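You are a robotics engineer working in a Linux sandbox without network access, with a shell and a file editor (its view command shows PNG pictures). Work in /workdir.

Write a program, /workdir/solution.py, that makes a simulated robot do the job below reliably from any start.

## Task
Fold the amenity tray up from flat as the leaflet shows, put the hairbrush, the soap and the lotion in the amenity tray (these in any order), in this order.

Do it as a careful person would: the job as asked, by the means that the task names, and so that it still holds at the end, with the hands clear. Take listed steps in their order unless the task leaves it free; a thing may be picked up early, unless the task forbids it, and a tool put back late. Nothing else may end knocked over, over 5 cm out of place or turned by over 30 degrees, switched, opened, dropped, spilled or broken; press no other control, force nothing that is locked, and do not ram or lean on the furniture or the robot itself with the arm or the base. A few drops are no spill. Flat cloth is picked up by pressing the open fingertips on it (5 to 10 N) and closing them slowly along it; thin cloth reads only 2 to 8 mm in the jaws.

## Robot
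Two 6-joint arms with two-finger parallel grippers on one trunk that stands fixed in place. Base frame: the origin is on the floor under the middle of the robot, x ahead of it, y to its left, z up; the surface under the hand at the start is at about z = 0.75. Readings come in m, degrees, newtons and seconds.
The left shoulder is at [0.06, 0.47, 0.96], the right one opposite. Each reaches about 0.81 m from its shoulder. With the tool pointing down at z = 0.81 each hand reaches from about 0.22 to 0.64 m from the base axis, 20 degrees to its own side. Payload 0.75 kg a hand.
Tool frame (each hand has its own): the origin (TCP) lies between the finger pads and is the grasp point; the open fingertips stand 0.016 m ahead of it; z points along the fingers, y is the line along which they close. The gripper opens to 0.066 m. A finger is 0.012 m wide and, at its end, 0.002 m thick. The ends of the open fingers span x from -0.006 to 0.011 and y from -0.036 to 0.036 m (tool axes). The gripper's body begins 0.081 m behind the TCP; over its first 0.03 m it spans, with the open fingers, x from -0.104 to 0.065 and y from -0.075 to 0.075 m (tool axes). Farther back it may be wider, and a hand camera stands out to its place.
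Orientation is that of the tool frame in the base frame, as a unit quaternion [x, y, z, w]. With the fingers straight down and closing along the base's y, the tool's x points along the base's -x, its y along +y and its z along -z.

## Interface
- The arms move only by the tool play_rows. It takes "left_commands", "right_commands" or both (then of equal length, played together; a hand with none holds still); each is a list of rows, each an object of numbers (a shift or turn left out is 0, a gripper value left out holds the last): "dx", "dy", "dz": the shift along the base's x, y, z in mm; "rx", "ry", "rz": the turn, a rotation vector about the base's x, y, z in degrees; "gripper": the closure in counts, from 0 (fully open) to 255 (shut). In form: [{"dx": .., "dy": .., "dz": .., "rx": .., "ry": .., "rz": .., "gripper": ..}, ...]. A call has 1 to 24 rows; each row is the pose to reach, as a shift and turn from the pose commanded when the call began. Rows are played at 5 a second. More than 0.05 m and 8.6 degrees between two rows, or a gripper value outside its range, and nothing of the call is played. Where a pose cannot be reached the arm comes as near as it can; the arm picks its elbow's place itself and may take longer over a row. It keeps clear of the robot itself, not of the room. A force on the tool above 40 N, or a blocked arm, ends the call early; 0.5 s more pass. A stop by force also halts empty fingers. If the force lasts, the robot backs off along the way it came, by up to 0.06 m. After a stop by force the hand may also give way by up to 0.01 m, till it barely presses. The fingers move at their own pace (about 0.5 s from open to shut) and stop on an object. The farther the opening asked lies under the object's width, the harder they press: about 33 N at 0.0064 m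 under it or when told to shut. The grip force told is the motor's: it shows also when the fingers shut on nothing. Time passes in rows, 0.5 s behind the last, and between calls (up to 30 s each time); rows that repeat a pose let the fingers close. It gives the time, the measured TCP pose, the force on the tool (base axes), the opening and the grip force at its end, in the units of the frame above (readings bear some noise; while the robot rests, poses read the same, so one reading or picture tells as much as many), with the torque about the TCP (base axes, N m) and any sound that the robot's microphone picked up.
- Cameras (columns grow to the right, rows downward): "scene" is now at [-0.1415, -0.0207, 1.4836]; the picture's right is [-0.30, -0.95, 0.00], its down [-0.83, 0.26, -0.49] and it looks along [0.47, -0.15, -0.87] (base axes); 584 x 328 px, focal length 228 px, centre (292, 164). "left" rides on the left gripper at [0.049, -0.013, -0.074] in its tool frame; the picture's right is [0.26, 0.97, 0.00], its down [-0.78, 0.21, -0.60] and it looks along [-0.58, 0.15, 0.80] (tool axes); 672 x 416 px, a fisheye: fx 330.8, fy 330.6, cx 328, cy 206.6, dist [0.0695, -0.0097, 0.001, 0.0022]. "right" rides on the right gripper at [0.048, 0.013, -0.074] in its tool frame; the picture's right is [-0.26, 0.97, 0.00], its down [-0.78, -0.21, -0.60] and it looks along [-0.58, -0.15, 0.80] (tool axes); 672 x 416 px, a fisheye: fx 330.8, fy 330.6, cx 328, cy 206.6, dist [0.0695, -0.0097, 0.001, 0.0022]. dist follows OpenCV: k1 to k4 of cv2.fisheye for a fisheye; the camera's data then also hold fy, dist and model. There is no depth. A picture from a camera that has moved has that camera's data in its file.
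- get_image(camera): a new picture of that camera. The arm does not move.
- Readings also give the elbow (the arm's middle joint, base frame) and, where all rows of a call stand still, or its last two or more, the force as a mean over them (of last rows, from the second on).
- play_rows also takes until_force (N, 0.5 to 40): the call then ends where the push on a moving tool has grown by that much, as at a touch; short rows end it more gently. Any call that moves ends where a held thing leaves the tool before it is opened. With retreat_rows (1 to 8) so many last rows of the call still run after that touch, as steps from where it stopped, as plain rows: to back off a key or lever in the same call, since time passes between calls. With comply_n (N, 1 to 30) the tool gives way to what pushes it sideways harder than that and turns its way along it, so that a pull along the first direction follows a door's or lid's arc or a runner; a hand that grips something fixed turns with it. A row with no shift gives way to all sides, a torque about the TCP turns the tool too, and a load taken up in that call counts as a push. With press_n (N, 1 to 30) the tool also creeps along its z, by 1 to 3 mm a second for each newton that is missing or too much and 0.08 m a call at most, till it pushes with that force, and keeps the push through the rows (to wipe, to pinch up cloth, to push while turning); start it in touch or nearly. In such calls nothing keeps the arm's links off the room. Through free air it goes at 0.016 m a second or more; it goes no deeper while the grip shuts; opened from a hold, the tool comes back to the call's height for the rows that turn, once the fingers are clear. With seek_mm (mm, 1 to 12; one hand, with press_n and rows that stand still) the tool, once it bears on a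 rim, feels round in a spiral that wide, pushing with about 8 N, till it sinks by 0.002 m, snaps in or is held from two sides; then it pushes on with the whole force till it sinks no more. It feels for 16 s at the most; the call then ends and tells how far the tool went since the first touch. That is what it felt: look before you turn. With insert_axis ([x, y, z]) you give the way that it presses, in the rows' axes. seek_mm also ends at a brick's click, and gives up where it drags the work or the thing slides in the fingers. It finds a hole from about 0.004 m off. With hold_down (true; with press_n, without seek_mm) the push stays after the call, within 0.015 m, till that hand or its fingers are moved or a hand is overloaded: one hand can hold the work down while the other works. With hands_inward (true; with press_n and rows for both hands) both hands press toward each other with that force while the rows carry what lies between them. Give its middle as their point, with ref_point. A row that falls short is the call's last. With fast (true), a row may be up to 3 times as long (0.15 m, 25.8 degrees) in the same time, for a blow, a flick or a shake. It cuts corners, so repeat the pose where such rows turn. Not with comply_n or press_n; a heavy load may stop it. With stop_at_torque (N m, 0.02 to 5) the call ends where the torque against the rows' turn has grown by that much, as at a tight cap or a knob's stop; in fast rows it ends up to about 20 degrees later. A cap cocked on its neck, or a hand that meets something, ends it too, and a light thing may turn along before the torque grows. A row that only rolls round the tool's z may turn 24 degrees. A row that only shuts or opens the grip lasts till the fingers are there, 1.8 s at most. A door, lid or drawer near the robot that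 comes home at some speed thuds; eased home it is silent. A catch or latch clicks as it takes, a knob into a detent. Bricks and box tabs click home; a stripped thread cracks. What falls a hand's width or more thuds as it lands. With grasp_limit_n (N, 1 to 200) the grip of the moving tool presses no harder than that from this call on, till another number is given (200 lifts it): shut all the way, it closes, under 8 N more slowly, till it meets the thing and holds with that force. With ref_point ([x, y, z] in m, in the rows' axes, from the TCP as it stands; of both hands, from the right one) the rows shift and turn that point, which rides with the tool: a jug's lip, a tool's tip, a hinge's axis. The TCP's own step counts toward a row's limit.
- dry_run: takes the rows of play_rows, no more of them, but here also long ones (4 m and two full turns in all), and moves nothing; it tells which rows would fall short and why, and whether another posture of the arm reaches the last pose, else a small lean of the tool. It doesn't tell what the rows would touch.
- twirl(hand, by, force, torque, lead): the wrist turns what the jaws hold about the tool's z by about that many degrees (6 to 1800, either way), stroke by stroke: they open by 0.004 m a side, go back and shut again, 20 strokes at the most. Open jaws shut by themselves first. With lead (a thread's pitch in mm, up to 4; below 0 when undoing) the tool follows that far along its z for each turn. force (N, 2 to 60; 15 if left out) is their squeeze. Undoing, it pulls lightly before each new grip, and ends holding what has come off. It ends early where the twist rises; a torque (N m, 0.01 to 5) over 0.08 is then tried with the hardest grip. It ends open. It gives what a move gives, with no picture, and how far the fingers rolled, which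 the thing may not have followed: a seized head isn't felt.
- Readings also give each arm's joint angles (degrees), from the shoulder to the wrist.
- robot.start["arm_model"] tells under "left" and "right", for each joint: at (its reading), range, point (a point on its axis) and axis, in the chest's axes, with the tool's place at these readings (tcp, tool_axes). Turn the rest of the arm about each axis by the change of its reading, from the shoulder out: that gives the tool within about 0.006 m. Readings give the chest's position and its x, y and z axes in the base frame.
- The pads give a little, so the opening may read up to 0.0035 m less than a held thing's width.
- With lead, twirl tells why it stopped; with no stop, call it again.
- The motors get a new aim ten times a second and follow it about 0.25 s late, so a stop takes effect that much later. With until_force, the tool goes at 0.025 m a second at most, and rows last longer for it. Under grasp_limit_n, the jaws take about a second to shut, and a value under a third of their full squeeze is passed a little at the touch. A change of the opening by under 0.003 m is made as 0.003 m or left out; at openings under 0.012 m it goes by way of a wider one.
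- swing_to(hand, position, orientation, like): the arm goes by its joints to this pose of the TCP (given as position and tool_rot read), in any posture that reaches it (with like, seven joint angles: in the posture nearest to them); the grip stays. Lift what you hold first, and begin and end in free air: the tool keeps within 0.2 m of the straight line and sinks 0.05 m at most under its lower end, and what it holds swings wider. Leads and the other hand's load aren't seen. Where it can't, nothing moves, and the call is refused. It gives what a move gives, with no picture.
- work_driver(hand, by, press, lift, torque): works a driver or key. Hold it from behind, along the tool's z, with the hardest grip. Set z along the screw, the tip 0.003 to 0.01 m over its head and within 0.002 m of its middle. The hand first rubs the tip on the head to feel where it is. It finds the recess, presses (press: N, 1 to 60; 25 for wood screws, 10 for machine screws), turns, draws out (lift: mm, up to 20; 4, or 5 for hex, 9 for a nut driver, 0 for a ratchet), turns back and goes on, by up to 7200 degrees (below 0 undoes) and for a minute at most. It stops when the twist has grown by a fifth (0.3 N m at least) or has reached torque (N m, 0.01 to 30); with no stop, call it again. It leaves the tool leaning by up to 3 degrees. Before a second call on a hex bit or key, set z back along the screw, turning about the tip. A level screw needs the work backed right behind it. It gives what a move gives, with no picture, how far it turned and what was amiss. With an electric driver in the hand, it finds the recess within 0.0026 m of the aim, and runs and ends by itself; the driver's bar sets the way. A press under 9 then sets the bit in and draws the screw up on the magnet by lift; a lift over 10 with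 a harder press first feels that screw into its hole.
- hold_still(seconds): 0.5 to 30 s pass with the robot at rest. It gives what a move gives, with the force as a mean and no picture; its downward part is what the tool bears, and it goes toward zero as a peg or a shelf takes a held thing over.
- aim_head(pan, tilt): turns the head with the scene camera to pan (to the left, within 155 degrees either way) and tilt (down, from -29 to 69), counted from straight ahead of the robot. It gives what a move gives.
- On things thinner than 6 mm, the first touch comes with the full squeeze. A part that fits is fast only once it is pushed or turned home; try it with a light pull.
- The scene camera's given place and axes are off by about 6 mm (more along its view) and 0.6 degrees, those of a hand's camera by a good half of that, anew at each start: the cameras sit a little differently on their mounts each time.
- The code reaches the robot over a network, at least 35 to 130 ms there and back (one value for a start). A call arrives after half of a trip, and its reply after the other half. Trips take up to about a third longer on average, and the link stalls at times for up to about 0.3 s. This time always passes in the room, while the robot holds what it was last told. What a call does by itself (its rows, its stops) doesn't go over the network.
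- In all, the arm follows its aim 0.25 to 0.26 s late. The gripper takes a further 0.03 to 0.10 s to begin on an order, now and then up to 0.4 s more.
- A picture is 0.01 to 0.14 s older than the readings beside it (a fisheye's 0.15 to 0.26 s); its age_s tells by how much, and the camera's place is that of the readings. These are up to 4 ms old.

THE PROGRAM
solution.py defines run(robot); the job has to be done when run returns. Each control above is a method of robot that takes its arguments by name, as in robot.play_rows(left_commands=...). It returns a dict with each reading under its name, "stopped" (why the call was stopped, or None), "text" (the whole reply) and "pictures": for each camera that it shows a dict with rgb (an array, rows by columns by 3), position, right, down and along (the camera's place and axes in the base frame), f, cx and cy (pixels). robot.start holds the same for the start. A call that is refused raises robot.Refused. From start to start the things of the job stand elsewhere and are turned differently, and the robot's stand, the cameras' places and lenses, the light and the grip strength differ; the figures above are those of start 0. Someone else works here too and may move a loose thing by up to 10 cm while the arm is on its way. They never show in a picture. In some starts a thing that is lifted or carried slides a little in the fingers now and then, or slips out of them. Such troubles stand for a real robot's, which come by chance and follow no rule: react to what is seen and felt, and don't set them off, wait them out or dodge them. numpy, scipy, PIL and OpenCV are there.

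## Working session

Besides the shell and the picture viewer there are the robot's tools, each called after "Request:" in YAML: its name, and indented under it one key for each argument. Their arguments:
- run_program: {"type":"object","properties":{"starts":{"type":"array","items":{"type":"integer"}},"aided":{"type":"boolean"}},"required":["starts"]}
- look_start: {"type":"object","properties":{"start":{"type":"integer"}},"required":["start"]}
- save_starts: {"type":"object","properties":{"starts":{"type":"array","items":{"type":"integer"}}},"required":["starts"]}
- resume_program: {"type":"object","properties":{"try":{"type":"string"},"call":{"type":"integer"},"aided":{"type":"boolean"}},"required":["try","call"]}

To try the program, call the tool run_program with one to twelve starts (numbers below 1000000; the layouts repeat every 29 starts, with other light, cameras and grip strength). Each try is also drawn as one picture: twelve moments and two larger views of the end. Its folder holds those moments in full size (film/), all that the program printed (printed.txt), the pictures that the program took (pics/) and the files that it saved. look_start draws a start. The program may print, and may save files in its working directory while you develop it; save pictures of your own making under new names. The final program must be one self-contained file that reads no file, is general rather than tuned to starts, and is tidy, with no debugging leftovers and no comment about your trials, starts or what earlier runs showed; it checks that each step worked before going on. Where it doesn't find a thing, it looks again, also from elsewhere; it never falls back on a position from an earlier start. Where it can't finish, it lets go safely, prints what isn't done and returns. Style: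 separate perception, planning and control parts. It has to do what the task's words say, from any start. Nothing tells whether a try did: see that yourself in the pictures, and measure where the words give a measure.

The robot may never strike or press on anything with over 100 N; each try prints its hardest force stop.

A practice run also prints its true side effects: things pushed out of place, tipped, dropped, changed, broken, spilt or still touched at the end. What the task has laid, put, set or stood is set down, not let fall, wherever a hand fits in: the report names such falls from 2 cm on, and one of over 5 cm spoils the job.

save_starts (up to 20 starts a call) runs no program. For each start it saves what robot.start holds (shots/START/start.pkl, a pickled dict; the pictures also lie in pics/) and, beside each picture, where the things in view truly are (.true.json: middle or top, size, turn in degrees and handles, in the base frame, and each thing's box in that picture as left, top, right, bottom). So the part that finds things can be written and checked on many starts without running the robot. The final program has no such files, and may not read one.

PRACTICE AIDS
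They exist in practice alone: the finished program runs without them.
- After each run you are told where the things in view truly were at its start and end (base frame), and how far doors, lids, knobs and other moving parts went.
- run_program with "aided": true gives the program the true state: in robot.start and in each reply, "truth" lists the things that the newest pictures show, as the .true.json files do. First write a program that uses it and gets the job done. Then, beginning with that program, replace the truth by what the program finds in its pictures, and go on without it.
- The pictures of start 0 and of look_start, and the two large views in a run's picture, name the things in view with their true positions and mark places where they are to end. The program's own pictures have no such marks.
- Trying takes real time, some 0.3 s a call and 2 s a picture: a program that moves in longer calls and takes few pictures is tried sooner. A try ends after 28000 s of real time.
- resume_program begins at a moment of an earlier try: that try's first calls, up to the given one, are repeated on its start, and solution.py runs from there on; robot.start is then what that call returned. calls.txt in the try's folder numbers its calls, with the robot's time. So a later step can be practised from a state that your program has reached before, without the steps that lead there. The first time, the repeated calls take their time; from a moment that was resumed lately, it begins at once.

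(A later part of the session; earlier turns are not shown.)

```bash
cd /workdir; cat dev/p1_geometry.py dev/p2_tray.py
```

```text
"""Folds the roll-end amenity tray and packs the hairbrush, the soap and the lotion into it.

Lengths are in millimetres and angles in degrees, except at the robot's interface.
"""
import itertools
from dataclasses import dataclass, field, replace

import cv2
import numpy as np
from scipy.ndimage import map_coordinates
from scipy.optimize import least_squares
from scipy.spatial.transform import Rotation

# ======================================================================================
# Geometry
# ======================================================================================

X, Y, Z = np.eye(3)


def vec(*values):
    return np.array(values, float)


def unit(v):
    v = np.asarray(v, float)
    return v / (np.linalg.norm(v, axis=-1, keepdims=True) + 1e-12)


def sind(angle):
    return np.sin(np.radians(angle))


def cosd(angle):
    return np.cos(np.radians(angle))


def bearing(x, y):
    return np.degrees(np.arctan2(y, x))


def wrap(angle, period=360.0):
    return (angle + period / 2) % period - period / 2


def turn(rotation_vector):
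    """The matrix of a rotation vector."""
    return cv2.Rodrigues(np.radians(np.asarray(rotation_vector, float)))[0]


def turn_of(matrix):
    """The rotation vector of a matrix."""
    return Rotation.from_matrix(matrix).as_rotvec(degrees=True)


def axes_from(z, x):
    """Axes with the given z, and with x as near to the given one as it can be."""
    z = unit(z)
    x = unit(x - z * np.dot(x, z))
    return np.column_stack([x, np.cross(z, x), z])


class Pose:
    """A rigid placement: axes R and origin p."""

    def __init__(self, R=None, p=(0, 0, 0)):
        self.R = np.eye(3) if R is None else R
        self.p = np.array(p, float)

    @staticmethod
    def level(x, y, z, yaw):
        return Pose(turn(Z * yaw), (x, y, z))

    @staticmethod
    def about(point, rotation_vector):
        R = turn(rotation_vector)
        return Pose(R, point - R @ point)

    def __matmul__(self, other):
        return Pose(self.R @ other.R, self.R @ other.p + self.p)

    def __call__(self, points):
        return np.asarray(points, float) @ self.R.T + self.p

    def inverse(self):
        return Pose(self.R.T, -self.R.T @ self.p)

    def shifted(self, by):
        return Pose(self.R, self.p + by)

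    def nudged(self, step):
        """Shifted by step[:3] and turned about its own origin by step[3:6]."""
        return Pose(turn(step[3:6]) @ self.R, self.p + step[:3])

    def step_to(self, other):
        return np.r_[other.p - self.p, turn_of(other.R @ self.R.T)]

    @property
    def yaw(self):
        return bearing(self.R[0, 0], self.R[1, 0])


# ======================================================================================
# Models of the robot
# ======================================================================================

JOINTS = [0, 1, 3, 4, 5, 6]
TIP_AHEAD = 16.0
FULL_OPENING = 66.0
TOOL_IN_LINK = np.array([[0, 0, 1], [0, 1, 0], [-1, 0, 0]], float)


@dataclass
class Chain:
    """An arm's kinematics. Poses are those of the tool's axes at the fingertips."""
    sense: float
    shoulder: Pose
    lengths: np.ndarray
    zero: np.ndarray
    limits: np.ndarray

    @staticmethod
    def from_model(model, chest):
        points = (np.array(model["point"]) + chest) * 1000
        tcp = (np.array(model["tcp"]) + chest) * 1000
        upper, fore, hand = points[3] - points[1], points[5] - points[3], tcp - points[5]
        lean = bearing(upper[2], np.dot(upper, np.cross(model["axis"][1], Z))) - model["at"][1]
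        lengths = np.linalg.norm([upper, fore, hand], axis=1) + [0, 0, TIP_AHEAD]
        return Chain(np.sign(model["axis"][0][2]), Pose(p=points[1]), lengths,
                     vec(0, lean, -90 - lean, 0, 0, 0), np.array(model["range"])[JOINTS])

    def links(self, joints):
        """The fingertips' pose, and each joint's axis and a point on it."""
        q = joints + self.zero
        s = self.sense
        waist = self.shoulder.R @ turn(Z * s * q[0])
        elbow = self.shoulder.p + waist @ vec(sind(q[1]), 0, cosd(q[1])) * self.lengths[0]
        forearm = waist @ turn(Y * (q[1] + q[2])) @ turn(X * s * q[3])
        wrist = elbow + forearm[:, 0] * self.lengths[1]
        hand = forearm @ turn(Y * q[4]) @ turn(X * s * q[5])
        axes = [s * waist[:, 2], waist[:, 1], waist[:, 1], s * forearm[:, 0], forearm[:, 1], s * hand[:, 0]]
        points = [self.shoulder.p, self.shoulder.p, elbow, wrist, wrist, wrist]
        return Pose(hand @ TOOL_IN_LINK, wrist + hand[:, 0] * self.lengths[2]), np.array(axes), np.array(points)

    def pose(self, joints):
        return self.links(joints)[0]

    def solve(self, pose):
        """The joint angles for a pose, elbow up; an arm that falls short comes out straight."""
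        local = self.shoulder.inverse() @ pose
        wrist = local.p - local.R[:, 2] * self.lengths[2]
        a, b = self.lengths[:2]
        span = np.clip(np.linalg.norm(wrist), 100, a + b - 1e-6)
        heading = bearing(wrist[0], wrist[1])
        rise = bearing(np.hypot(wrist[0], wrist[1]), wrist[2])
        lean = 90 - rise - np.degrees(np.arccos((a * a + span * span - b * b) / (2 * a * span)))
        pitch = np.degrees(np.arccos((b * b + span * span - a * a) / (2 * b * span))) - rise
        M = (turn(Z * heading) @ turn(Y * pitch)).T @ local.R @ TOOL_IN_LINK.T
        bend = np.degrees(np.arccos(np.clip(M[0, 0], -1, 1)))
        s = self.sense
        return vec(s * heading, lean, pitch - lean, s * bearing(-M[2, 0], M[1, 0]), bend,
                   s * bearing(M[0, 2], M[0, 1])) - self.zero

    def spare_reach(self, pose):
        wrist = pose.p - pose.R[:, 2] * self.lengths[2]
        return self.lengths[:2].sum() - np.linalg.norm(wrist - self.shoulder.p)

    def reaches(self, pose, margin=0.0):
        joints = self.solve(pose)
        room = np.minimum(joints - self.limits[:, 0], self.limits[:, 1] - joints)
        return self.spare_reach(pose) > 2 + margin and room.min() > 2.5 + margin / 2 and joints[4] > 6 + margin / 2

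    def way(self, start, goal):
        """Poses on the straight line to the goal, turned as the joints would turn the tool."""
        first, last = self.solve(start), self.solve(goal)
        count = int(max(np.abs(last - first).max() / 5.5, np.linalg.norm(goal.p - start.p) / 28)) + 1
        poses = []
        for share in np.arange(1, count + 1) / count:
            by_joints = self.pose(first + share * (last - first))
            straight = Pose(by_joints.R, start.p + share * (goal.p - start.p))
            poses.append(straight)
            outward = unit(straight.p - straight.R[:, 2] * self.lengths[2] - self.shoulder.p)
            straight.p -= outward * max(0.0, min(15.0, self.spare_reach(by_joints)) - self.spare_reach(straight))
        return poses[:-1] + [goal]

    def loads(self, joints):
        """The joints' torques from gravity (N m), and their torques per newton at the fingertips."""
        tip, axes, points = self.links(joints)
        shoulder, elbow, wrist = points[1:4]
        masses = [(1, 0.80, (shoulder + 2 * elbow) / 3), (2, 0.32, 0.65 * elbow + 0.35 * wrist),
                  (3, 0.41, 0.15 * elbow + 0.85 * wrist), (4, 0.12, wrist + 45 * tip.R[:, 2]),
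                  (5, 0.65, tip((-8, 0, -126)))]
        gravity = np.zeros(6)
        for link, mass, centre in masses:
            lever = (centre - points) / 1000
            torque = 9.81 * mass * (lever[:, 0] * axes[:, 1] - lever[:, 1] * axes[:, 0])
            gravity[:link + 1] += torque[:link + 1]
        return gravity, np.cross(axes, tip.p - points) / 1000

    def corrected(self, errors):
        """The chain with errors of its joints' zeros (6), its mounting (5) and its two long links."""
        return replace(self, zero=self.zero + errors[:6],
                       shoulder=self.shoulder.nudged(np.r_[errors[6:11], 0]),
                       lengths=self.lengths + np.r_[errors[11:13], 0])


SAG_PER_NM = vec(0, 0.158, 0.160, 0.75, 0.5, 0)
GIVE_PER_NM = vec(0.17, 0.165, 0.165, 0.72, 0.72, 0.72)
FRICTION = vec(0.19, 0.16, 0.37, 0.16, 0.09, 0.29)
FRICTION_PER_NM = vec(0, 0.076, 0.02, 0, 0, 0)

# A finger in the fingertips' frame; its y counts from half the opening.
TIP_FROM, TIP_TO, TIP_THICKNESS = -1.7, 8.1, 2.0
FINGER_EDGES = [((8.1, 2.05, 0), (16.4, 19.55, -40.5), 0.08, 0.9),
                ((8.1, 0.05, 0), (-1.7, 0.05, 0), 0.25, 0.75),
                ((-1.7, 0.05, 0), (-21.6, 5.6, -55.5), 0.05, 0.95)]
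FINGER_SECTIONS = [(0, -1.7, 8.1, 0, 2), (-40, -16, 16.4, 4, 19.5), (-52, -21, 19.5, 4, 22),
                   (-62, -24, 30, 2, 22), (-74, -27, 31, 2, 22)]


def box_corners(xs, ys, zs):
    return np.array(list(itertools.product(xs, ys, zs)), float)


def finger_pieces(opening):
    """The corners of the convex pieces that make up both fingers."""
    rings = [box_corners((x0, x1), (y0 + opening / 2, y1 + opening / 2), (z,))
             for z, x0, x1, y0, y1 in FINGER_SECTIONS]
    return [np.vstack(pair) * (1, side, 1) for side in (1, -1) for pair in zip(rings, rings[1:])]


# ======================================================================================
# Model of the tray
# ======================================================================================
# Its frame lies on the table under the middle of its floor, with x along its length.

CARD = 3.0
WALL_HINGE, WALL_EDGE = 59.0, 107.2
EAR_HINGE, EAR_EDGE = 95.0, 150.3
OUTER_HINGE, TOP_HINGE, INNER_HINGE, INNER_EDGE = 98.3, 146.3, 153.2, 199.8
SIDES = (1, -1)


@dataclass
class Panel:
    parent: object
    hinge: np.ndarray
    outward: np.ndarray
    outline: np.ndarray


def blank_panels():
    """The panels of the flat blank, each after the one that it hangs on."""
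    def mirrored(half):
        return np.array(half + [(x, -y) for x, y in half[::-1]])

    def hinge(x, y):
        return vec(x, y, CARD / 2)

    wall = np.array([(-EAR_HINGE, WALL_HINGE), (-EAR_HINGE, WALL_EDGE),
                     (EAR_HINGE, WALL_EDGE), (EAR_HINGE, WALL_HINGE)])
    ear = np.array([(EAR_HINGE, 63), (EAR_HINGE, 105.2), (125.1, 103.3),
                    (EAR_EDGE, 89.3), (EAR_EDGE, 67), (144, 63)])
    outer = mirrored([(OUTER_HINGE, 60.3), (142, 60.3), (TOP_HINGE, 56.7)])
    top = mirrored([(TOP_HINGE, 56.7), (INNER_HINGE, 56.3)])
    inner = mirrored([(INNER_HINGE, 56.3), (INNER_EDGE, 53.4)])
    panels = {"floor": Panel(None, None, None, mirrored([(-OUTER_HINGE, WALL_HINGE), (OUTER_HINGE, WALL_HINGE)]))}
    for side in SIDES:
        panels["wall", side] = Panel("floor", hinge(0, side * WALL_HINGE), side * Y, wall * (1, side))
        for end in SIDES:
            panels["ear", end, side] = Panel(("wall", side), hinge(end * EAR_HINGE, 0), end * X, ear * (end, side))
    for end in SIDES:
        panels["outer", end] = Panel("floor", hinge(end * OUTER_HINGE, 0), end * X, outer * (end, 1))
        panels["top", end] = Panel(("outer", end), hinge(end * TOP_HINGE, 0), end * X, top * (end, 1))
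        panels["inner", end] = Panel(("top", end), hinge(end * INNER_HINGE, 0), end * X, inner * (end, 1))
    return panels


PANELS = blank_panels()
CREASES = list(PANELS)[1:]


def rim_samples():
    """Points along the panels' cut edges: panel, place, the edge's outward normal, the face's normal."""
    samples = []
    for index, panel in enumerate(PANELS.values()):
        middle = panel.outline.mean(axis=0)
        for a, b in zip(panel.outline, np.roll(panel.outline, -1, axis=0)):
            length, along = np.linalg.norm(b - a), unit(b - a)
            normal = vec(-along[1], along[0])
            normal *= np.sign(normal @ (a - middle))
            for x, y in a + np.arange(4, length - 3.5, 3.0)[:, None] * along:
                if not (abs(x) > INNER_EDGE - 1 and 17 < abs(y) < 46):
                    samples += [(index, x, y, 0, *normal, 0, -1), (index, x, y, CARD, *normal, 0, 1)]
    table = np.array(samples)
    return table[:, 0].astype(int), table[:, 1:4], table[:, 4:7], table[:, 7:8] * Z


RIM_PANEL, RIM_PLACE, RIM_OUTWARD, RIM_FACE = rim_samples()


@dataclass
class Tray:
    """Where the tray lies and how far each crease is folded."""
    pose: Pose
    folds: dict = field(default_factory=lambda: dict.fromkeys(CREASES, 0.0))

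    def panel_poses(self):
        poses = {"floor": self.pose}
        for name in CREASES:
            panel = PANELS[name]
            axis = vec(panel.outward[1], -panel.outward[0], 0)
            poses[name] = poses[panel.parent] @ Pose.about(panel.hinge, axis * self.folds[name])
        return poses

    def prisms(self):
        """The corners of each panel in the base frame: those of its lower face, then of its upper one."""
        return {name: pose([(x, y, z) for z in (0, CARD) for x, y in PANELS[name].outline])
                for name, pose in self.panel_poses().items()}

    def rims(self, which=slice(None)):
        """Places, edge normals and face normals of the rim samples in the base frame."""
        poses = self.panel_poses().values()
        R = np.array([pose.R for pose in poses])[RIM_PANEL[which]]
        p = np.array([pose.p for pose in poses])[RIM_PANEL[which]]
        place, outward, face = (np.einsum("nij,nj->ni", R, v[which]) for v in (RIM_PLACE, RIM_OUTWARD, RIM_FACE))
        return place + p, outward, face

    def with_folds(self, changes):
        return Tray(self.pose, {**self.folds, **changes})

    def slid(self, dx, dy, dyaw):
        return Tray(self.pose.nudged(vec(dx, dy, 0, 0, 0, dyaw)), self.folds)
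```

```bash
cd /workdir; cat dev/p3_perception.py
```

```text
# ======================================================================================
# Perception
# ======================================================================================

def reported_camera(picture):
    axes = np.column_stack([picture["right"], picture["down"], picture["along"]])
    return Pose(Rotation.from_matrix(axes).as_matrix(), np.array(picture["position"]) * 1000)


def sample(image, pixels, outside=np.nan):
    return map_coordinates(image, [pixels[..., 1], pixels[..., 0]], order=1, cval=outside, output=float)


class View:
    """A picture with its lens, its camera's pose and the parts of it that the robot hides."""

    def __init__(self, picture, camera):
        self.rgb = np.asarray(picture["rgb"])
        self.camera = camera
        self.focal = vec(picture["f"], picture.get("fy", picture["f"]))
        self.centre = vec(picture["cx"], picture["cy"])
        self.fisheye = np.array(picture["dist"]) if picture.get("model") == "fisheye" else None
        self.hidden = np.zeros(self.rgb.shape[:2], np.uint8)
        self.smooth = cv2.GaussianBlur(self.rgb.astype(np.float32), (0, 0), 0.7)
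        red, green, blue = np.moveaxis(self.smooth + 6, 2, 0)
        self.teal = np.log((green + blue) / (2 * red))

    def radius_of(self, angle):
        if self.fisheye is None:
            return np.tan(np.minimum(angle, 1.45))
        return angle * np.polyval([*self.fisheye[::-1], 1], np.minimum(angle, 1.6) ** 2)

    def project(self, points, camera=None):
        camera = camera or self.camera
        local = (points - camera.p) @ camera.R
        off_axis = np.hypot(local[..., 0], local[..., 1]) + 1e-9
        scale = self.radius_of(np.arctan2(off_axis, local[..., 2])) / off_axis
        return local[..., :2] * scale[..., None] * self.focal + self.centre

    def paint(self, mask, solids, camera=None):
        """Draws convex solids, each given by its corners, into a mask."""
        for corners in solids:
            halfway = (corners[:, None] + corners[None]).reshape(-1, 3) / 2
            pixels = np.clip(self.project(halfway, camera), -3000, 3000)
            cv2.fillConvexPoly(mask, cv2.convexHull(np.round(pixels * 8).astype(np.int32)), 1, shift=3)
        return mask

    def hide(self, solids, margin):
        mask = self.paint(np.zeros_like(self.hidden), solids)
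        self.hidden |= cv2.dilate(mask, np.ones((2 * margin + 1,) * 2, np.uint8))


def image_normals(view, camera, points, along, outward):
    """Pixels of edge points and the edges' normals there, which point to the outward side."""
    pixels = view.project(points, camera)
    normals = unit(view.project(points + 0.1 * along, camera) - pixels)[:, ::-1] * (1, -1)
    side = np.sum((view.project(points + 0.1 * outward, camera) - pixels) * normals, axis=1)
    return pixels, normals * np.where(side < 0, -1, 1)[:, None]


def find_steps(channel, pixels, normals, reach, plausible):
    """Looks along each normal for a rise in a channel; gives where it is, and whether there is one.

    plausible(inner, outer) tells which pairs of pixels have the right colours for the edge's two sides.
    """
    span = 12
    offsets = np.arange(-reach - 3, reach + 3.1, 0.5)
    lines = pixels[:, None] + normals[:, None] * offsets[:, None]
    values = sample(channel, lines)
    rise = np.nan_to_num(values[:, 8:-4] - values[:, 4:-8]) * plausible(lines[:, :-span], lines[:, span:])
    rise *= 1 - 0.5 * np.abs(offsets[6:-6]) / reach
    best = rise.argmax(axis=1)
    profile = np.take_along_axis(values, best[:, None] + np.arange(span + 1), axis=1)
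    low, high = profile[:, :2].mean(axis=1), profile[:, -2:].mean(axis=1)
    share = (profile - low[:, None]) / np.maximum(high - low, 1)[:, None]
    offset = offsets[best + span] - 0.5 * (share.sum(axis=1) - 0.5)
    found = (rise.max(axis=1) > 3) & np.isfinite(offset)
    return pixels + normals * np.nan_to_num(offset)[:, None], found


@dataclass
class Edges:
    """Model points matched with edges in a picture."""
    which: np.ndarray
    pixels: np.ndarray
    normals: np.ndarray
    expected: int

    def misfit(self, pixels):
        return np.sum((pixels - self.pixels) * self.normals, axis=1)


def match_outline(view, tray, reach, camera=None):
    """Matches the tray's silhouette with the borders of the teal card in a picture."""
    camera = camera or view.camera
    place, outward, face = tray.rims()
    to_camera = camera.p - place
    contour = np.sum(outward * to_camera, axis=1) * np.sum(face * to_camera, axis=1) < 0
    pixels, normals = image_normals(view, camera, place, np.cross(face, outward), outward + face)
    covered = view.paint(view.hidden.copy(), tray.prisms().values(), camera)
    for distance in (3, 5, 8):
        contour &= sample(covered, pixels + distance * normals, 1) < 0.5
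    which = np.flatnonzero(contour & (sample(view.hidden, pixels - 3 * normals, 1) < 0.5))
    red = view.smooth[..., 0]

    def plausible(inner, outer):
        card, beyond = sample(view.teal, inner), sample(view.teal, outer)
        return ((card > 0.3) & (card - beyond > 0.35) & (beyond < 0.3)
                & (sample(red, outer) > 1.8 * sample(red, inner)) & (sample(view.hidden, outer, 1) < 0.5))

    matched, found = find_steps(red, pixels[which], normals[which], reach, plausible)
    return Edges(which[found], matched[found], normals[which][found], len(which))


def robust_fit(misfit, start, spread, scale):
    """Minimises a robust misfit with a prior round zero; gives the result and the data's information."""
    x = np.array(start, float)
    for _ in range(3):
        residual = misfit(x)
        J = np.column_stack([(misfit(x + step) - residual) / 0.01 for step in 0.01 * np.eye(len(x))])
        step = np.zeros_like(x)
        for _ in range(8):
            weight = 1 / (scale ** 2 + (residual + J @ step) ** 2)
            information = J.T @ (J * weight[:, None])
            step = -np.linalg.solve(information + np.diag(spread ** -2.0), J.T @ (residual * weight) + x / spread ** 2)
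        x += step
    return x, information


def locate_camera(view, tray):
    """The camera's pose that fits a flat blank's outline, and its covariance; None if too little fits."""
    spread = vec(20, 20, 20, 4, 4, 4)
    x = np.zeros(6)
    for reach in (36, 24, 14, 8, 4, 3):
        edges = match_outline(view, tray, reach, view.camera.nudged(x))
        if len(edges.which) < 40:
            return None
        points = tray.rims(edges.which)[0]

        def misfit(step):
            return edges.misfit(view.project(points, view.camera.nudged(step)))

        x, information = robust_fit(misfit, x, spread, max(0.6, reach / 6))
    if np.sum(np.abs(misfit(x)) < 0.8) < max(40, 0.55 * edges.expected):
        return None
    return view.camera.nudged(x), np.linalg.inv(information + np.diag(spread ** -2.0))


def finger_samples(opening):
    """Points on the fingers' outlines as their own camera sees them, with directions along and outward."""
    rows = []
    for side, ((a, b, first, last), outward) in itertools.product(SIDES, zip(FINGER_EDGES, (X + Y, Z - Y, -X - Y))):
        a, b = np.array(a), np.array(b)
        for share in np.linspace(first, last, 10):
            rows.append(np.array([a + share * (b - a) + Y * opening / 2, unit(b - a), outward]) * (1, side, 1))
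    return np.moveaxis(np.array(rows), 1, 0)


def locate_mount(views, mount, opening):
    """The camera's pose on the gripper, from the outlines of the open fingers, and its covariance."""
    points, along, outward = finger_samples(opening)
    image = np.mean([view.smooth[..., 1] for view in views], axis=0)
    spread = vec(5, 5, 5, 0.5, 0.5, 0.5)
    x = np.zeros(6)

    def plausible(inner, outer):
        return sample(image, outer) > 1.15 * sample(image, inner)

    for reach in (26, 16, 8, 4, 3):
        pixels, normals = image_normals(views[0], mount.nudged(x), points, along, outward)
        matched, found = find_steps(image, pixels, normals, reach, plausible)
        edges = Edges(np.flatnonzero(found), matched[found], normals[found], len(points))
        x, information = robust_fit(lambda step: edges.misfit(views[0].project(points[found], mount.nudged(step))),
                                    x, spread, max(0.6, reach / 5))
    return mount.nudged(x), np.linalg.inv(information + np.diag(spread ** -2.0))


def whitener(covariance):
    return np.linalg.inv(np.linalg.cholesky(covariance))


@dataclass
class Sighting:
    """A hand camera's pose as measured on the flat blank, which was taken to lie at a given pose."""
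    hand: str
    joints: np.ndarray
    lie: int
    blank: Pose
    camera: Pose
    covariance: np.ndarray


CHAIN_SPREAD = vec(2, 2, 2, 3, 2, 3, 2, 2, 1, 0.2, 0.2, 0.7, 0.7)
MOUNT_SPREAD = vec(4, 4, 5, 0.5, 0.5, 0.5)
READING_NOISE = vec(0.35, 0.35, 0.35, 0.08, 0.08, 0.08)


def calibrate(chains, mounts, finger_fits, sightings):
    """Fits the arms' errors, the cameras' mounts and the places where the blank lay to all sightings."""
    hands = sorted({s.hand for s in sightings})
    lies = {s.lie: s.blank for s in sightings}
    spread = np.r_[np.tile(np.r_[CHAIN_SPREAD, MOUNT_SPREAD], len(hands)), np.tile(vec(30, 30, 10), len(lies))]
    weights = [whitener(s.covariance + np.diag(READING_NOISE ** 2)) for s in sightings]
    finger_weights = {hand: whitener(finger_fits[hand][1] + np.diag(READING_NOISE ** 2) / 4) for hand in hands}

    def unpack(x):
        arms, slides = x[:19 * len(hands)].reshape(-1, 19), x[19 * len(hands):].reshape(-1, 3)
        return ({hand: chains[hand].corrected(e[:13]) for hand, e in zip(hands, arms)},
                {hand: mounts[hand].nudged(e[13:]) for hand, e in zip(hands, arms)},
                {lie: pose.nudged(vec(e[0], e[1], 0, 0, 0, e[2])) for (lie, pose), e in zip(lies.items(), slides)})

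    def misfit(x):
        chain, mount, blank = unpack(x)
        parts = [weight @ (chain[s.hand].pose(s.joints) @ mount[s.hand]).step_to(
            blank[s.lie] @ s.blank.inverse() @ s.camera) for s, weight in zip(sightings, weights)]
        parts += [finger_weights[hand] @ mount[hand].step_to(finger_fits[hand][0]) for hand in hands]
        return np.concatenate([*parts, x / spread])

    x = least_squares(misfit, np.zeros(len(spread)), x_scale=spread, max_nfev=5).x
    return unpack(least_squares(misfit, x, x_scale=spread, loss="soft_l1", f_scale=2.5, max_nfev=8).x)
```

```bash
cd /workdir; cat dev/p5_control.py dev/aid.py dev/prim.py dev/build.py
```

```text
# ======================================================================================
# Control
# ======================================================================================

ROW_KEYS = ("dx", "dy", "dz", "rx", "ry", "rz")
MAX_ROWS = 24
TIP_TO_TCP = Pose(p=(0, 0, -TIP_AHEAD))


class Setback(Exception):
    """A step did not go as planned."""


@dataclass
class Waypoint:
    """A pose of the fingertips, with the opening and the force that they are to exert there."""
    pose: Pose
    opening: float = None
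    push: np.ndarray = field(default_factory=lambda: np.zeros(3))


class Arm:
    """One arm's state, and the commands that take it to true poses in spite of sag and friction."""

    def __init__(self, name, start):
        self.name = name
        chest = np.round(start["chest position"], 3)
        self.nominal = self.chain = Chain.from_model(start["arm_model"][name], chest)
        self.read(start)
        self.nominal_mount = self.mount = self.reported.inverse() @ reported_camera(start["pictures"][name])
        self.commanded = self.reported
        self.aim = Waypoint(self.pose, self.opening)
        self.slack = np.zeros(6)

    def read(self, reply):
        R = Rotation.from_quat(reply[self.name + "_tool_rot"]).as_matrix()
        self.reported = Pose(R, np.array(reply[self.name + "_position"]) * 1000 + TIP_AHEAD * R[:, 2])
        self.joints = self.nominal.solve(self.reported)
        self.opening = reply[self.name + "_gripper_width"] * 1000
        self.force = np.array(reply[self.name + "_wrist_force"])

    @property
    def pose(self):
        return self.chain.pose(self.joints)

    def command_for(self, waypoint):
        """The pose to command for the next waypoint, which becomes the arm's aim."""
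        joints = self.chain.solve(waypoint.pose)
        self.slack = np.clip(self.slack + (joints - self.chain.solve(self.aim.pose)) / 0.04, -1, 1)
        self.aim = waypoint
        gravity, per_newton = self.nominal.loads(joints)
        friction = (FRICTION + FRICTION_PER_NM * np.abs(gravity)) * self.slack
        return self.nominal.pose(joints - SAG_PER_NM * gravity + friction + GIVE_PER_NM * (per_newton @ waypoint.push))

    def resume_from_readings(self):
        """Estimates the commanded pose after a call that did not reach its last row."""
        self.aim = Waypoint(self.pose, self.aim.opening)
        self.commanded = self.command_for(self.aim)

    def rows_for(self, waypoints):
        origin = self.commanded @ TIP_TO_TCP
        rows = []
        for waypoint in waypoints:
            self.commanded = self.command_for(waypoint)
            row = dict(zip(ROW_KEYS, map(float, origin.step_to(self.commanded @ TIP_TO_TCP))))
            row["gripper"] = int(round(255 * np.clip(1 - waypoint.opening / FULL_OPENING, 0, 1)))
            rows.append(row)
        return rows

    def steps_along(self, waypoints, stride):
        """Waypoints no farther apart than the stride, from the present aim on."""
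        steps, last = [], self.aim
        for goal in waypoints:
            goal = replace(goal, opening=last.opening if goal.opening is None else goal.opening)
            way = last.pose.step_to(goal.pose)
            length = np.linalg.norm(way[:3]) + 1.3 * np.linalg.norm(goal.push - last.push)
            count = int(np.ceil(max(length / max(stride, 1.0), np.linalg.norm(way[3:]) / min(6.0, stride), 1)))
            for share in np.arange(1, count + 1) / count:
                steps.append(Waypoint(last.pose.nudged(way * share), last.opening + share * (goal.opening - last.opening),
                                      last.push + share * (goal.push - last.push)))
            last = goal
        return steps


class Rig:
    """The robot's arms and cameras."""

    def __init__(self, robot):
        self.robot = robot
        self.left, self.right = self.arms = [Arm(name, robot.start) for name in ("left", "right")]
        self.reply = robot.start

    def take(self, reply):
        self.reply = reply
        for arm in self.arms:
            arm.read(reply)

    def swing(self, arm, pose):
        """Goes to a pose in free air by an absolute command, which makes the commanded pose known."""
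        arm.commanded = arm.command_for(Waypoint(pose, arm.aim.opening))
        tcp = arm.commanded @ TIP_TO_TCP
        self.take(self.robot.swing_to(hand=arm.name, position=(tcp.p / 1000).tolist(),
                                      orientation=Rotation.from_matrix(tcp.R).as_quat().tolist()))

    def travel(self, arm, pose, opening=None):
        """Goes to a pose through free air, turning the wrist the way that its joints allow."""
        path = [Waypoint(step, opening) for step in arm.chain.way(arm.aim.pose, pose)]
        self.move(arm, *path, stride=30.0)

    def move(self, arm, *waypoints, stride=20.0):
        self.move_together({arm: waypoints}, stride)

    def move_together(self, paths, stride=20.0):
        steps = {arm: arm.steps_along([w if isinstance(w, Waypoint) else Waypoint(w) for w in path], stride)
                 for arm, path in paths.items()}
        for arm, path in steps.items():
            if not all(arm.chain.reaches(step.pose) for step in path):
                raise Setback(f"the {arm.name} arm cannot follow the path")
        length = max(map(len, steps.values()))
        steps = {arm: path + path[-1:] * (length - len(path)) for arm, path in steps.items()}
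        for first in range(0, length, MAX_ROWS):
            rows = {arm.name + "_commands": arm.rows_for(path[first:first + MAX_ROWS]) for arm, path in steps.items()}
            self.take(self.robot.play_rows(**rows))
            if self.reply["stopped"]:
                for arm in steps:
                    arm.commanded = arm.reported
                    arm.aim = Waypoint(arm.pose, arm.aim.opening)
                raise Setback(self.reply["stopped"])
            if "out of reach" in self.reply["text"]:
                raise Setback("a pose was out of reach")

    def grip(self, arm, opening):
        self.move(arm, *[replace(arm.aim, opening=opening)] * 2)

    def look(self, arm):
        picture = self.robot.get_image(camera=arm.name)["pictures"][arm.name]
        view = View(picture, arm.pose @ arm.mount)
        view.hide([arm.pose(piece) for piece in finger_pieces(arm.opening)], 3)
        return view


# ---------------- dev helpers ----------------
import pickle, base64, zlib, traceback, time
np.set_printoptions(precision=1, suppress=True, linewidth=200)
GAUGE=[Pose()];LOG=[];VIEWS=[];TRUTH={}
def say(*a): LOG.append(' '.join(f'{x:.1f}' if isinstance(x,float) else str(x) for x in a))
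TN={('wall',1):'back wall',('wall',-1):'front wall'}
for _e,_n in((1,'right'),(-1,'left')):
    TN.update({('ear',_e,1):_n+' back ear',('ear',_e,-1):_n+' front ear',('outer',_e):_n+' outer wall',('top',_e):_n+' wall top',('inner',_e):_n+' inner wall'})
def true_tray(T,like=None):
    if 'amenity tray' not in T: return None
    t=T['amenity tray'];tray=Tray(Pose.level(t['centre'][0]*1000,t['centre'][1]*1000,750,t['yaw']))
    tray=tray.with_folds({k:T['amenity tray '+n]['now'] if 'amenity tray '+n in T else np.nan for k,n in TN.items()})
    A=[0j];B=[complex(*t['centre'][:2])*1000];P=Tray(Pose(),{k:np.nan_to_num(v) for k,v in tray.folds.items()}).panel_poses()
    for k,n in TN.items():
        par=PANELS[k].parent;ok=True
        while par!='floor': ok&=np.isfinite(tray.folds[par]);par=PANELS[par].parent
        if 'amenity tray '+n in T and ok:
            A.append(complex(*P[k](PANELS[k].hinge+(Y*83.7*k[2] if k[0]=='ear' else 0))[:2]));B.append(complex(*T['amenity tray '+n]['pivot'][:2])*1000)
    A=np.array(A);B=np.array(B);a=np.angle(((B-B.mean())*np.conj(A-A.mean())).sum()+3000*np.exp(1j*np.radians(t['yaw'])));c=B.mean()-A.mean()*np.exp(1j*a)
    tray.pose=Pose.level(c.real,c.imag,750,np.degrees(a))
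    if like is not None and abs(wrap(like.yaw-tray.pose.yaw))>90:
        tray=Tray(tray.pose@Pose.level(0,0,0,180),{k:tray.folds[(k[0],*[-v for v in k[1:]])] for k in CREASES})
    if like is not None: tray.pose=GAUGE[0]@tray.pose
    tray.tilt=t.get('tilt');tray.z=t['centre'][2]*1000
    return tray
def show(t):
    if t is None: return 'none'
    f=lambda *k:'%.0f'%t.folds[k]
    return f"[{t.pose.p[0]:.1f} {t.pose.p[1]:.1f} {t.pose.yaw:.1f}{' tilt %s'%t.tilt if getattr(t,'tilt',0) else ''}] W {f('wall',1)},{f('wall',-1)} "+' '.join(f"{'+' if e>0 else '-'}(e {f('ear',e,1)},{f('ear',e,-1)} o {f('outer',e)},{f('top',e)},{f('inner',e)})" for e in SIDES)
class Spy:
    def __init__(s,robot,n=0): s.r=robot;s.start=robot.start;s.Refused=robot.Refused;s.n=n;s.note(robot.start)
    def note(s,r):
        if r.get('truth') is not None: TRUTH.clear();TRUTH.update({t['name']:t for t in r['truth']})
    def __getattr__(s,k):
        if k.startswith('__'): raise AttributeError(k)
        def f(**kw):
            s.n+=1;r=getattr(s.r,k)(**kw);s.note(r)
            extra=[l for l in r['text'].split('\n') if not l.startswith(('clock','left_','right_','chest','head','left joints','right joints','taken','every row'))]
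            if extra: say(f'  #{s.n}',' | '.join(extra)[:260])
            return r
        return f
def snap(rig,cam,tag=''):
    if cam=='scene': p=rig.robot.get_image(camera='scene')['pictures']['scene'];v=View(p,reported_camera(p))
    else: v=rig.look(getattr(rig,cam))
    cv2.imwrite(f'v{rig.robot.n:04d}_{tag}.png',v.rgb[...,::-1]);return v
def status(rig,tray,tag,arm=None):
    t=true_tray(TRUTH,tray.pose);s=''
    if arm:
        inv=(t or tray).pose.inverse();s=f' tip {inv(arm.pose((3.2,0,0)))} err {inv.R@(arm.pose.p-arm.aim.pose.p)} F {inv.R@arm.force} w {arm.opening:.1f}'
    say(f'#{rig.robot.n}',tag,show(t)+s);return t
def plain(o):
    if isinstance(o,dict): return {k:plain(v) for k,v in o.items()}
    if isinstance(o,(list,tuple)): return type(o)(plain(v) for v in o)
    if type(o).__name__ in globals() and hasattr(o,'__dict__'): return {'__c':type(o).__name__,**{k:plain(v) for k,v in vars(o).items() if k not in('robot','smooth','teal')}}
    return o
def fancy(o):
    if isinstance(o,dict):
        d={k:fancy(v) for k,v in o.items()}
        if '__c' in d:
            x=object.__new__(globals()[d.pop('__c')]);x.__dict__.update(d)
            if isinstance(x,Rig): x.arms=[x.left,x.right]
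            return x
        return d
    if isinstance(o,(list,tuple)): return type(o)(fancy(v) for v in o)
    return o
def checkpoint(rig,**kw):
    rig.reply={k:v for k,v in rig.reply.items() if k!='pictures'}
    pickle.dump(plain(dict(rig=rig,n=rig.robot.n,G=GAUGE[0],**kw)),open(f'cp{rig.robot.n}.pkl','wb'));say('checkpoint',rig.robot.n)
def restore(robot):
    d=fancy(pickle.loads(zlib.decompress(base64.b64decode(STATE))));robot.n=d['n'];d['rig'].robot=robot;GAUGE[0]=d.get('G',GAUGE[0]);return d
def run(robot):
    try: experiment(Spy(robot))
    except Exception: say(traceback.format_exc()[-900:])
    open('log.txt','w').write('\n'.join(LOG)+'\n')
    if VIEWS: pickle.dump(VIEWS,open('views.pkl','wb'))
def gauge(tray):
    GAUGE[0]=Pose();GAUGE[0]=tray.pose@true_tray(TRUTH,tray.pose).pose.inverse()
def aided_calibration(rig,tray):
    S=[];FF={}
    for arm,s in((rig.left,1),(rig.right,-1)):
        rig.swing(arm,Pose(axes_from(-Z,-X),(290,330*s,990)))
    for arm,s in((rig.left,1),(rig.right,-1)):
        out=unit((tray.pose.p-arm.chain.shoulder.p)*(1,1,0));V=[]
        for roll,lean,side,d in((0,5,0,260),(-60,20,15,240),(-110,30,0,270),(0,15,25,230),(60,20,-15,240),(110,30,0,270)):
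            for extra in range(0,30,3):
                R=axes_from(-Z+out*np.tan(np.radians(lean+extra))+np.cross(Z,out)*np.tan(np.radians(side)),turn(Z*roll)@-out)
                p=Pose(R,tray.pose.p-R@unit(vec(-0.35,0.13*s,0.9))*d-R@arm.mount.p)
                if arm.chain.spare_reach(p)>20:break
            rig.travel(arm,p);v=rig.look(arm);V.append(v);o=locate_camera(v,tray)
            if o: S.append(Sighting(arm.name,arm.joints,0,tray.pose,*o))
            else: say('no fit',arm.name,roll)
        FF[arm.name]=locate_mount(V,arm.mount,arm.opening)
        rig.travel(arm,Pose(axes_from(-Z,-X),(290,250*s,950)))
    t=time.time();ch,mo,lies=calibrate({a.name:a.nominal for a in rig.arms},{a.name:a.nominal_mount for a in rig.arms},FF,S)
    say('calib',time.time()-t,'tray err',tray.pose.step_to(lies[0]))
    for a in rig.arms:
        a.chain,a.mount=ch[a.name],mo[a.name];a.aim=replace(a.aim,pose=a.pose);say(a.name,a.chain.zero-a.nominal.zero,a.nominal_mount.step_to(a.mount),a.nominal_mount.step_to(FF[a.name][0]))
    return Tray(lies[0])
def tool(T,point,z,x,at=(3.2,0,0)):
    R=axes_from(np.array(z,float),np.array(x,float));return T@Pose(R,point-R@np.array(at,float))
def leanz(*pairs): return unit(-Z-sum(np.array(d,float)*np.tan(np.radians(a)) for d,a in pairs))
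def TT(tray): return true_tray(TRUTH,tray.pose)
class Jaw:
    """section across a crease; finger A is anchored, B works"""
    def __init__(s,arm,T,h,out,xd,lean=0):
        s.arm,s.T,s.h,s.out,s.xd,s.lean=arm,T,h,out,xd,lean;s.N=0
    def pose(s,dA,phi,w,hh=0):
        d=s.out*cosd(phi)+Z*sind(phi);z=s.out*sind(phi)-Z*cosd(phi)
        R=axes_from(z*cosd(s.lean)-s.xd*sind(s.lean),s.xd)
        return s.T@Pose(R,s.h-s.out*dA+Z*(3+hh)+d*w/2-R[:,0]*(3.2 if s.lean==0 else 8.1 if s.lean<0 else -1.7))
    def tips(s):
        a=s.arm;t=[s.T.inverse()(a.pose((3.2,k*a.opening/2,0)))-s.h for k in SIDES]
        return sorted([vec(p@s.out,p[2]) for p in t],key=lambda p:p[0])
def press_to(rig,J,wp,target=23):
    J.N=float(np.clip(J.N+np.clip(target-J.arm.force[2],-8,8),0,40))
def lever(rig,J,tray,key,r,th0,phi1,dA,fresh=True):
    L=J.arm;phi0=-3
    W=lambda dA,phi,w,cmd:Waypoint(J.pose(dA,phi,w),cmd,-J.N*Z)
    def rep(tag):
        t=TT(tray);A,B=J.tips();say(f'  {tag} ang',*[t.folds[k] for k in key],'A',A,'B',B,f'w {L.opening:.1f} G',rig.reply['left_grasp_force'],f'N {J.N:.0f} F',J.T.R.T@L.force,J.T.step_to(t.pose)[[0,1,5]])
    if fresh:
        rig.travel(L,J.pose(dA,phi0,66,75),66);rig.move(L,J.pose(dA,phi0,66,8));rig.move(L,J.pose(dA,phi0,66),stride=3);snap(rig,'left')
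    J.N=27;rig.move(L,W(dA,phi0,66,66),stride=10)
    reach=r*cosd(th0)-0.1*r*sind(th0);w=reach+dA
    rig.move(L,W(dA,phi0,w,w-4));J.N=36 if th0<5 else 28;rig.move(L,W(dA-2,phi0,w-2,w-9));rep('shut')
    dA=L.opening-reach;e=r*sind(th0-phi0)-dA*sind(phi0)
    def width(phi):
        rel=np.degrees(np.arcsin(np.clip((e+dA*sind(phi))/r,-1,1)));return r*cosd(rel)+dA*cosd(phi)-0.1*e
    last=phi0;cmd=L.opening-6.5
    for phi in [0,4]+list(np.linspace(4,phi1,int(phi1/11)+1)[1:]):
        J.N=(42 if phi<20 else 33) if th0<5 else 28;rig.move(L,*[W(dA,p,width(p),cmd if th0<5 else width(phi)-6) for p in np.linspace(last,phi,max(2,int((phi-last)/2.5)+1))[1:]]);last=phi;rep(f'phi {phi:.0f}')
    w=width(phi1);rig.move(L,W(dA,phi1,w+2,w+3),stride=30);J.N=5;rig.move(L,W(dA,phi1,w+6,w+6),W(dA,phi1,66,66))
    J.N=0;dA=15;rig.move(L,Waypoint(L.aim.pose.shifted(Z*3)),Waypoint(J.pose(dA,phi0,66,3)),W(dA,phi0,66,66));rep('back');return dA
def stand(rig,J,tray,key,dA,over):
    L=J.arm;W=lambda dA,phi,w,cmd,hh=0:Waypoint(J.pose(dA,phi,w,hh),cmd,-J.N*Z)
    def rep(tag):
        t=TT(tray);A,B=J.tips();say(f'  {tag} ang',t.folds[key],'A',A,'B',B,f'w {L.opening:.1f} G',rig.reply['left_grasp_force'],f'N {J.N:.0f} F',J.T.R.T@L.force,'M',J.T.R.T@np.array(rig.reply['left_moment'])*100,J.T.step_to(t.pose)[[0,1,5]],t.tilt)
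    dA=10;J.N=22;rig.move(L,W(dA,0,66,66),stride=6)
    for ws in((56,48,42),(38,34,30),(26,22,18),(14,10)):
        rig.move(L,*[W(dA,0,w,w-3) for w in ws]);rep(f'close {ws[-1]}')
    J.N=0;rig.move(L,W(5,0,10,10,2),W(5,0,10,10,8));rig.move(L,*[W(1.5,0,3,0,8)]*3);rep('pinch')
    P=J.pose(1.5,0,3,8);ax=J.T.R@np.cross(J.out,Z);c=J.T(J.h+Z*1.5)
    for a in over:
        rig.move(L,Waypoint(Pose.about(c,ax*a)@P,0,-3*Z),stride=4);rep(f'over {a}')
    rig.grip(L,30);rep('open');rig.move(L,Waypoint(P.shifted(Z*70)));snap(rig,'left');status(rig,tray,'off')
import sys,glob,base64,zlib
src=''.join(open(f).read() for f in sorted(glob.glob('/workdir/dev/p[0-9]*.py')))
if len(sys.argv)>1:
    src+=open('/workdir/dev/aid.py').read()+''.join(open(f'/workdir/dev/{e}.py').read() for e in sys.argv[1].split(','))
    if len(sys.argv)>2: src+='\nSTATE=%r\n'%base64.b64encode(zlib.compress(open(sys.argv[2],'rb').read()))
src=src.rstrip()+'\n'
compile(src,'solution.py','exec');open('/workdir/solution.py','w').write(src)
```

View /workdir/start0/pics/000_scene.png

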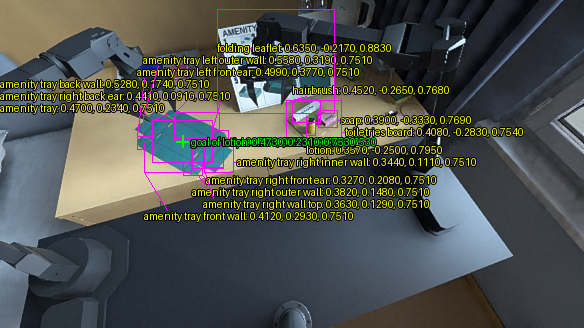

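```bash
cd /workdir; cat last.sh pics.sh; cat tmp/env.py; cat dev/x11.py dev/x10.py dev/x9.py dev/dry.py; ./last.sh; ls runs/025_start22 runs/025_start22/film; tail -5 runs/025_start22/calls.txt; ls tmp
```

```text
#!/bin/bash
d=$(ls -d /workdir/runs/* | tail -1); echo $d; cat $d/log.txt
#!/bin/bash
# pics.sh [cols scale glob dir]
d=${4:-$(ls -d /workdir/runs/* | tail -1)}; python3 /workdir/tmp/mont.py /workdir/tmp/m.png ${1:-3} ${2:-0.7} $(eval ls $d/${3:-v*.png})
import sys,glob,pickle
exec(''.join(open(f).read() for f in sorted(glob.glob('/workdir/dev/p[0-9]*.py')))+open('/workdir/dev/aid.py').read())
def load_cp(f): return fancy(pickle.load(open(f,'rb')))
def experiment(robot):
    d=restore(robot);rig,tray=d['rig'],d['tray'];L=rig.left;side=-1
    key=('wall',side);J=Jaw(L,TT(tray).pose,Y*side*59+X*20,Y*side,X)
    W=lambda dA,phi,w,cmd,hh=0:Waypoint(J.pose(dA,phi,w,hh),cmd,-J.N*Z)
    def rep(tag):
        t=TT(tray);A,B=J.tips();say(f'  {tag} ang',t.folds[key],'A',A,'B',B,f'w {L.opening:.1f} G',rig.reply['left_grasp_force'],f'F',J.T.R.T@L.force,'M',J.T.R.T@np.array(rig.reply['left_moment'])*100,J.T.step_to(t.pose)[[0,1,5]],t.tilt)
    J.N=0;rig.move(L,W(14,0,66,66,3),W(8,0,48,48,3));J.N=16;rig.move(L,W(8,0,48,48),stride=8);rep('down')
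    rig.grip(L,0);rep('shut');J.T=TT(tray).pose
    J.N=0;rig.move(L,W(1.5,0,3,0,0),W(1.5,0,3,0,2));rig.grip(L,12);rig.move(L,W(1.5,0,3,12,10));rig.grip(L,0);rep('pinch');snap(rig,'left');J.T=TT(tray).pose
    checkpoint(rig,tray=tray)
    P=J.pose(1.5,0,3,10);ax=J.T.R@np.cross(J.out,Z);c=J.T(J.h+Z*1.5);at=0
    for a in (15,30,40,50,58,45,30,15,0):
        rig.move(L,*[Waypoint(Pose.about(c,ax*b)@P,0,-3*Z) for b in np.linspace(at,a,4)[1:]],stride=5);rep(f'over {a}');at=a
    rig.grip(L,40);rep('open');rig.move(L,Waypoint(P.shifted(Z*70)));snap(rig,'left');status(rig,tray,'off');checkpoint(rig,tray=tray)
def experiment(robot):
    d=restore(robot);rig,tray=d['rig'],d['tray'];L=rig.left;side=-1
    key=('wall',side);J=Jaw(L,TT(tray).pose,Y*side*59+X*20,Y*side,X);dA=15
    for k in range(3):
        if TT(tray).folds[key]<34: J.T=TT(tray).pose;dA=lever(rig,J,tray,[key],47.5,TT(tray).folds[key],42,dA,False);checkpoint(rig,tray=tray)
    J.T=TT(tray).pose
    stand(rig,J,tray,key,dA,(15,30,45,60,45,30,15,0,-15,-25));checkpoint(rig,tray=tray)
def experiment(robot):
    d=restore(robot);rig,tray=d['rig'],d['tray'];tray=Tray(Pose.level(339.1,135.8,750,85.6));gauge(tray)
    L=rig.left
    for side in(-1,):
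        key=('wall',side);say(key);J=Jaw(L,TT(tray).pose,Y*side*59+X*20,Y*side,X)
        dA=lever(rig,J,tray,[key],47.5,0,40,15)
        for k in range(3):
            if TT(tray).folds[key]<38: J.T=TT(tray).pose;checkpoint(rig,tray=tray);dA=lever(rig,J,tray,[key],47.5,TT(tray).folds[key],40,dA,False)
        checkpoint(rig,tray=tray,J=J,dA=dA)
        stand(rig,J,tray,key,dA,(15,30,45,60,45,30,15,0,-15,-25));checkpoint(rig,tray=tray)
"""offline kinematic dry run of solution.py from its checkpoint (static truth)"""
import numpy as np,pickle,os
os.chdir('/workdir/tmp');G={'__name__':'sol'};exec(compile(open('/workdir/solution.py').read(),'solution.py','exec'),G)
class Fake:
    Refused=RuntimeError
    def __init__(s):
        s.start=pickle.load(open('/workdir/shots/22/start.pkl','rb'))
    def __getattr__(s,k):
        def f(**kw):
            for key in('left_commands','right_commands'):
                last=np.zeros(6)
                for r in kw.get(key,[]):
                    v=np.array([r.get(q,0) for q in G['ROW_KEYS']]);d=np.linalg.norm(v[:3]-last[:3]);a=np.linalg.norm(G['turn_of'](G['turn'](v[3:])@G['turn'](last[3:]).T));last=v
                    assert d<50 and a<8.6,('row too long',d,a)
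            return {**s.start,'stopped':None,'text':'','truth':None}
        return f
def take(self,reply):
    self.reply=reply
    for a in self.arms:a.joints=a.chain.solve(a.aim.pose);a.opening=max(a.aim.opening,55)
G['Rig'].take=take
old=G['restore'];S={}
def restore(r):
    d=old(r);S['tray']=d['tray'];return d
def true_tray(T,like=None):
    t=G['Tray'](S['tray'].pose,{k:20.0 for k in G['CREASES']});t.tilt=0;return t
G['restore']=restore;G['true_tray']=true_tray
G['run'](Fake());t=open('log.txt').read();print(t[t.find('Traceback'):] if 'Traceback' in t or 'Error' in t or 'Setback' in t else 'dry ok') if 'Traceback' in t else print(t[-700:] if 'File "' in t else 'dry ok')
/workdir/runs/025_start22
  down ang 38.6 A [-8.2  3.9] B [40.2  3.9] w 48.4 G 0.2 F [ 1.3  0.7 19. ] M [52.   2.8 -9. ] [ 2.3  0.3 -0.2] 0
  shut ang 83.7 A [6.9 3.6] B [9.7 3.6] w 2.8 G 21.2 F [ 2.2  4.3 22.9] M [ 42.3 -22.4  -4. ] [ 6.9 -1.8 -0.4] 0
  pinch ang 78.0 A [-1.6 15.9] B [ 2.3 15.9] w 3.9 G 4.2 F [ 0.6 -0.3  0.2] M [10.1 -4.8 -2. ] [-1.5 -1.2 -0.1] 5
checkpoint 116
  over 15 ang 93.7 A [-5.3 12.4] B [-1.5 13.4] w 3.9 G 3.5 F [-3.3 -2.8 -0.4] M [27.9  2.7 11. ] [-5.5 -1.1  0.1] 4
  over 30 ang 108.6 A [-7.1 10.7] B [-3.7 12.6] w 3.9 G 16.0 F [0.4 0.2 5.6] M [ 79.4 -17.1  -7. ] [-7.6 -0.5 -0. ] 3
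  over 40 ang 114.5 A [-7.6 12.4] B [-2.7 16.5] w 6.4 G 21.1 F [-1.5  0.2 12.8] M [139.  -81.7  14. ] [-8.  -0.7 -0.3] 4
  over 50 ang 117.8 A [-8.2 10.2] B [-0.4 19.6] w 12.3 G 21.0 F [-0.9 -1.  13.8] M [137.2 -46.7  -1. ] [-8.1 -0.9 -0.5] 2
  #121 stops so far: 1, the hardest at 40 N | stopped in row 3 (left hand): the force on the tool passed its limit at 40 N (the readings are from after the stop); the commanded pose is now the measured one
Traceback (most recent call last):
  File "solution.py", line 770, in run
    try: experiment(Spy(robot))
         ~~~~~~~~~~^^^^^^^^^^^^
  File "solution.py", line 856, in experiment
    rig.move(L,*[Waypoint(Pose.about(c,ax*b)@P,0,-3*Z) for b in np.linspace(at,a,4)[1:]],stride=5);rep(f'over {a}');at=a
    ~~~~~~~~^^^^^^^^^^^^^^^^^^^^^^^^^^^^^^^^^^^^^^^^^^^^^^^^^^^^^^^^^^^^^^^^^^^^^^^^^^^^^^^^^^^^^^
  File "solution.py", line 668, in move
    self.move_together({arm: waypoints}, stride)
    ~~~~~~~~~~~~~~~~~~^^^^^^^^^^^^^^^^^^^^^^^^^^
  File "solution.py", line 685, in move_together
    raise Setback(self.reply["stopped"])
<run_path>.Setback: stopped in row 3 (left hand): the force on the tool passed its limit at 40 N (the readings are from after the stop); the commanded pose is now the measured one

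runs/025_start22:
calls.txt
cp116.pkl
film
film.png
log.txt
pics
printed.txt
solution.py
v0116_.png

runs/025_start22/film:
00_135s.png
01_143s.png
02_143s.png
03_150s.png
04_159s.png
05_170s.png
06_170s.png
07_179s.png
08_189s.png
09_200s.png
10_200s.png
11_206s.png
117 200.5 s play_rows
118 202.2 s play_rows
119 203.4 s play_rows
120 204.6 s play_rows
121 205.9 s play_rows
a.py
b.py
c.py
cal.pkl
cp100.pkl
cp108.pkl
cp115.pkl
cp116.pkl
cp117.pkl
cp128.pkl
cp140.pkl
cp59.pkl
cp75.pkl
cp86.pkl
cp94.pkl
cp97.pkl
d.py
e.py
env.py
f.py
log.txt
m.png
m2.png
mont.py
mounts.pkl
plot.py
t.py
v0045_.png
v0049_.png
v0058_.png
v0059_.png
v0061_.png
v0063_.png
v0064_.png
v0066_.png
v0067_.png
v0073_.png
v0079_.png
v0084_.png
v0093_.png
v0100_.png
v0104_.png
v0115_.png
v0116_.png
v0117_.png
v0128_.png
v0140_.png
```

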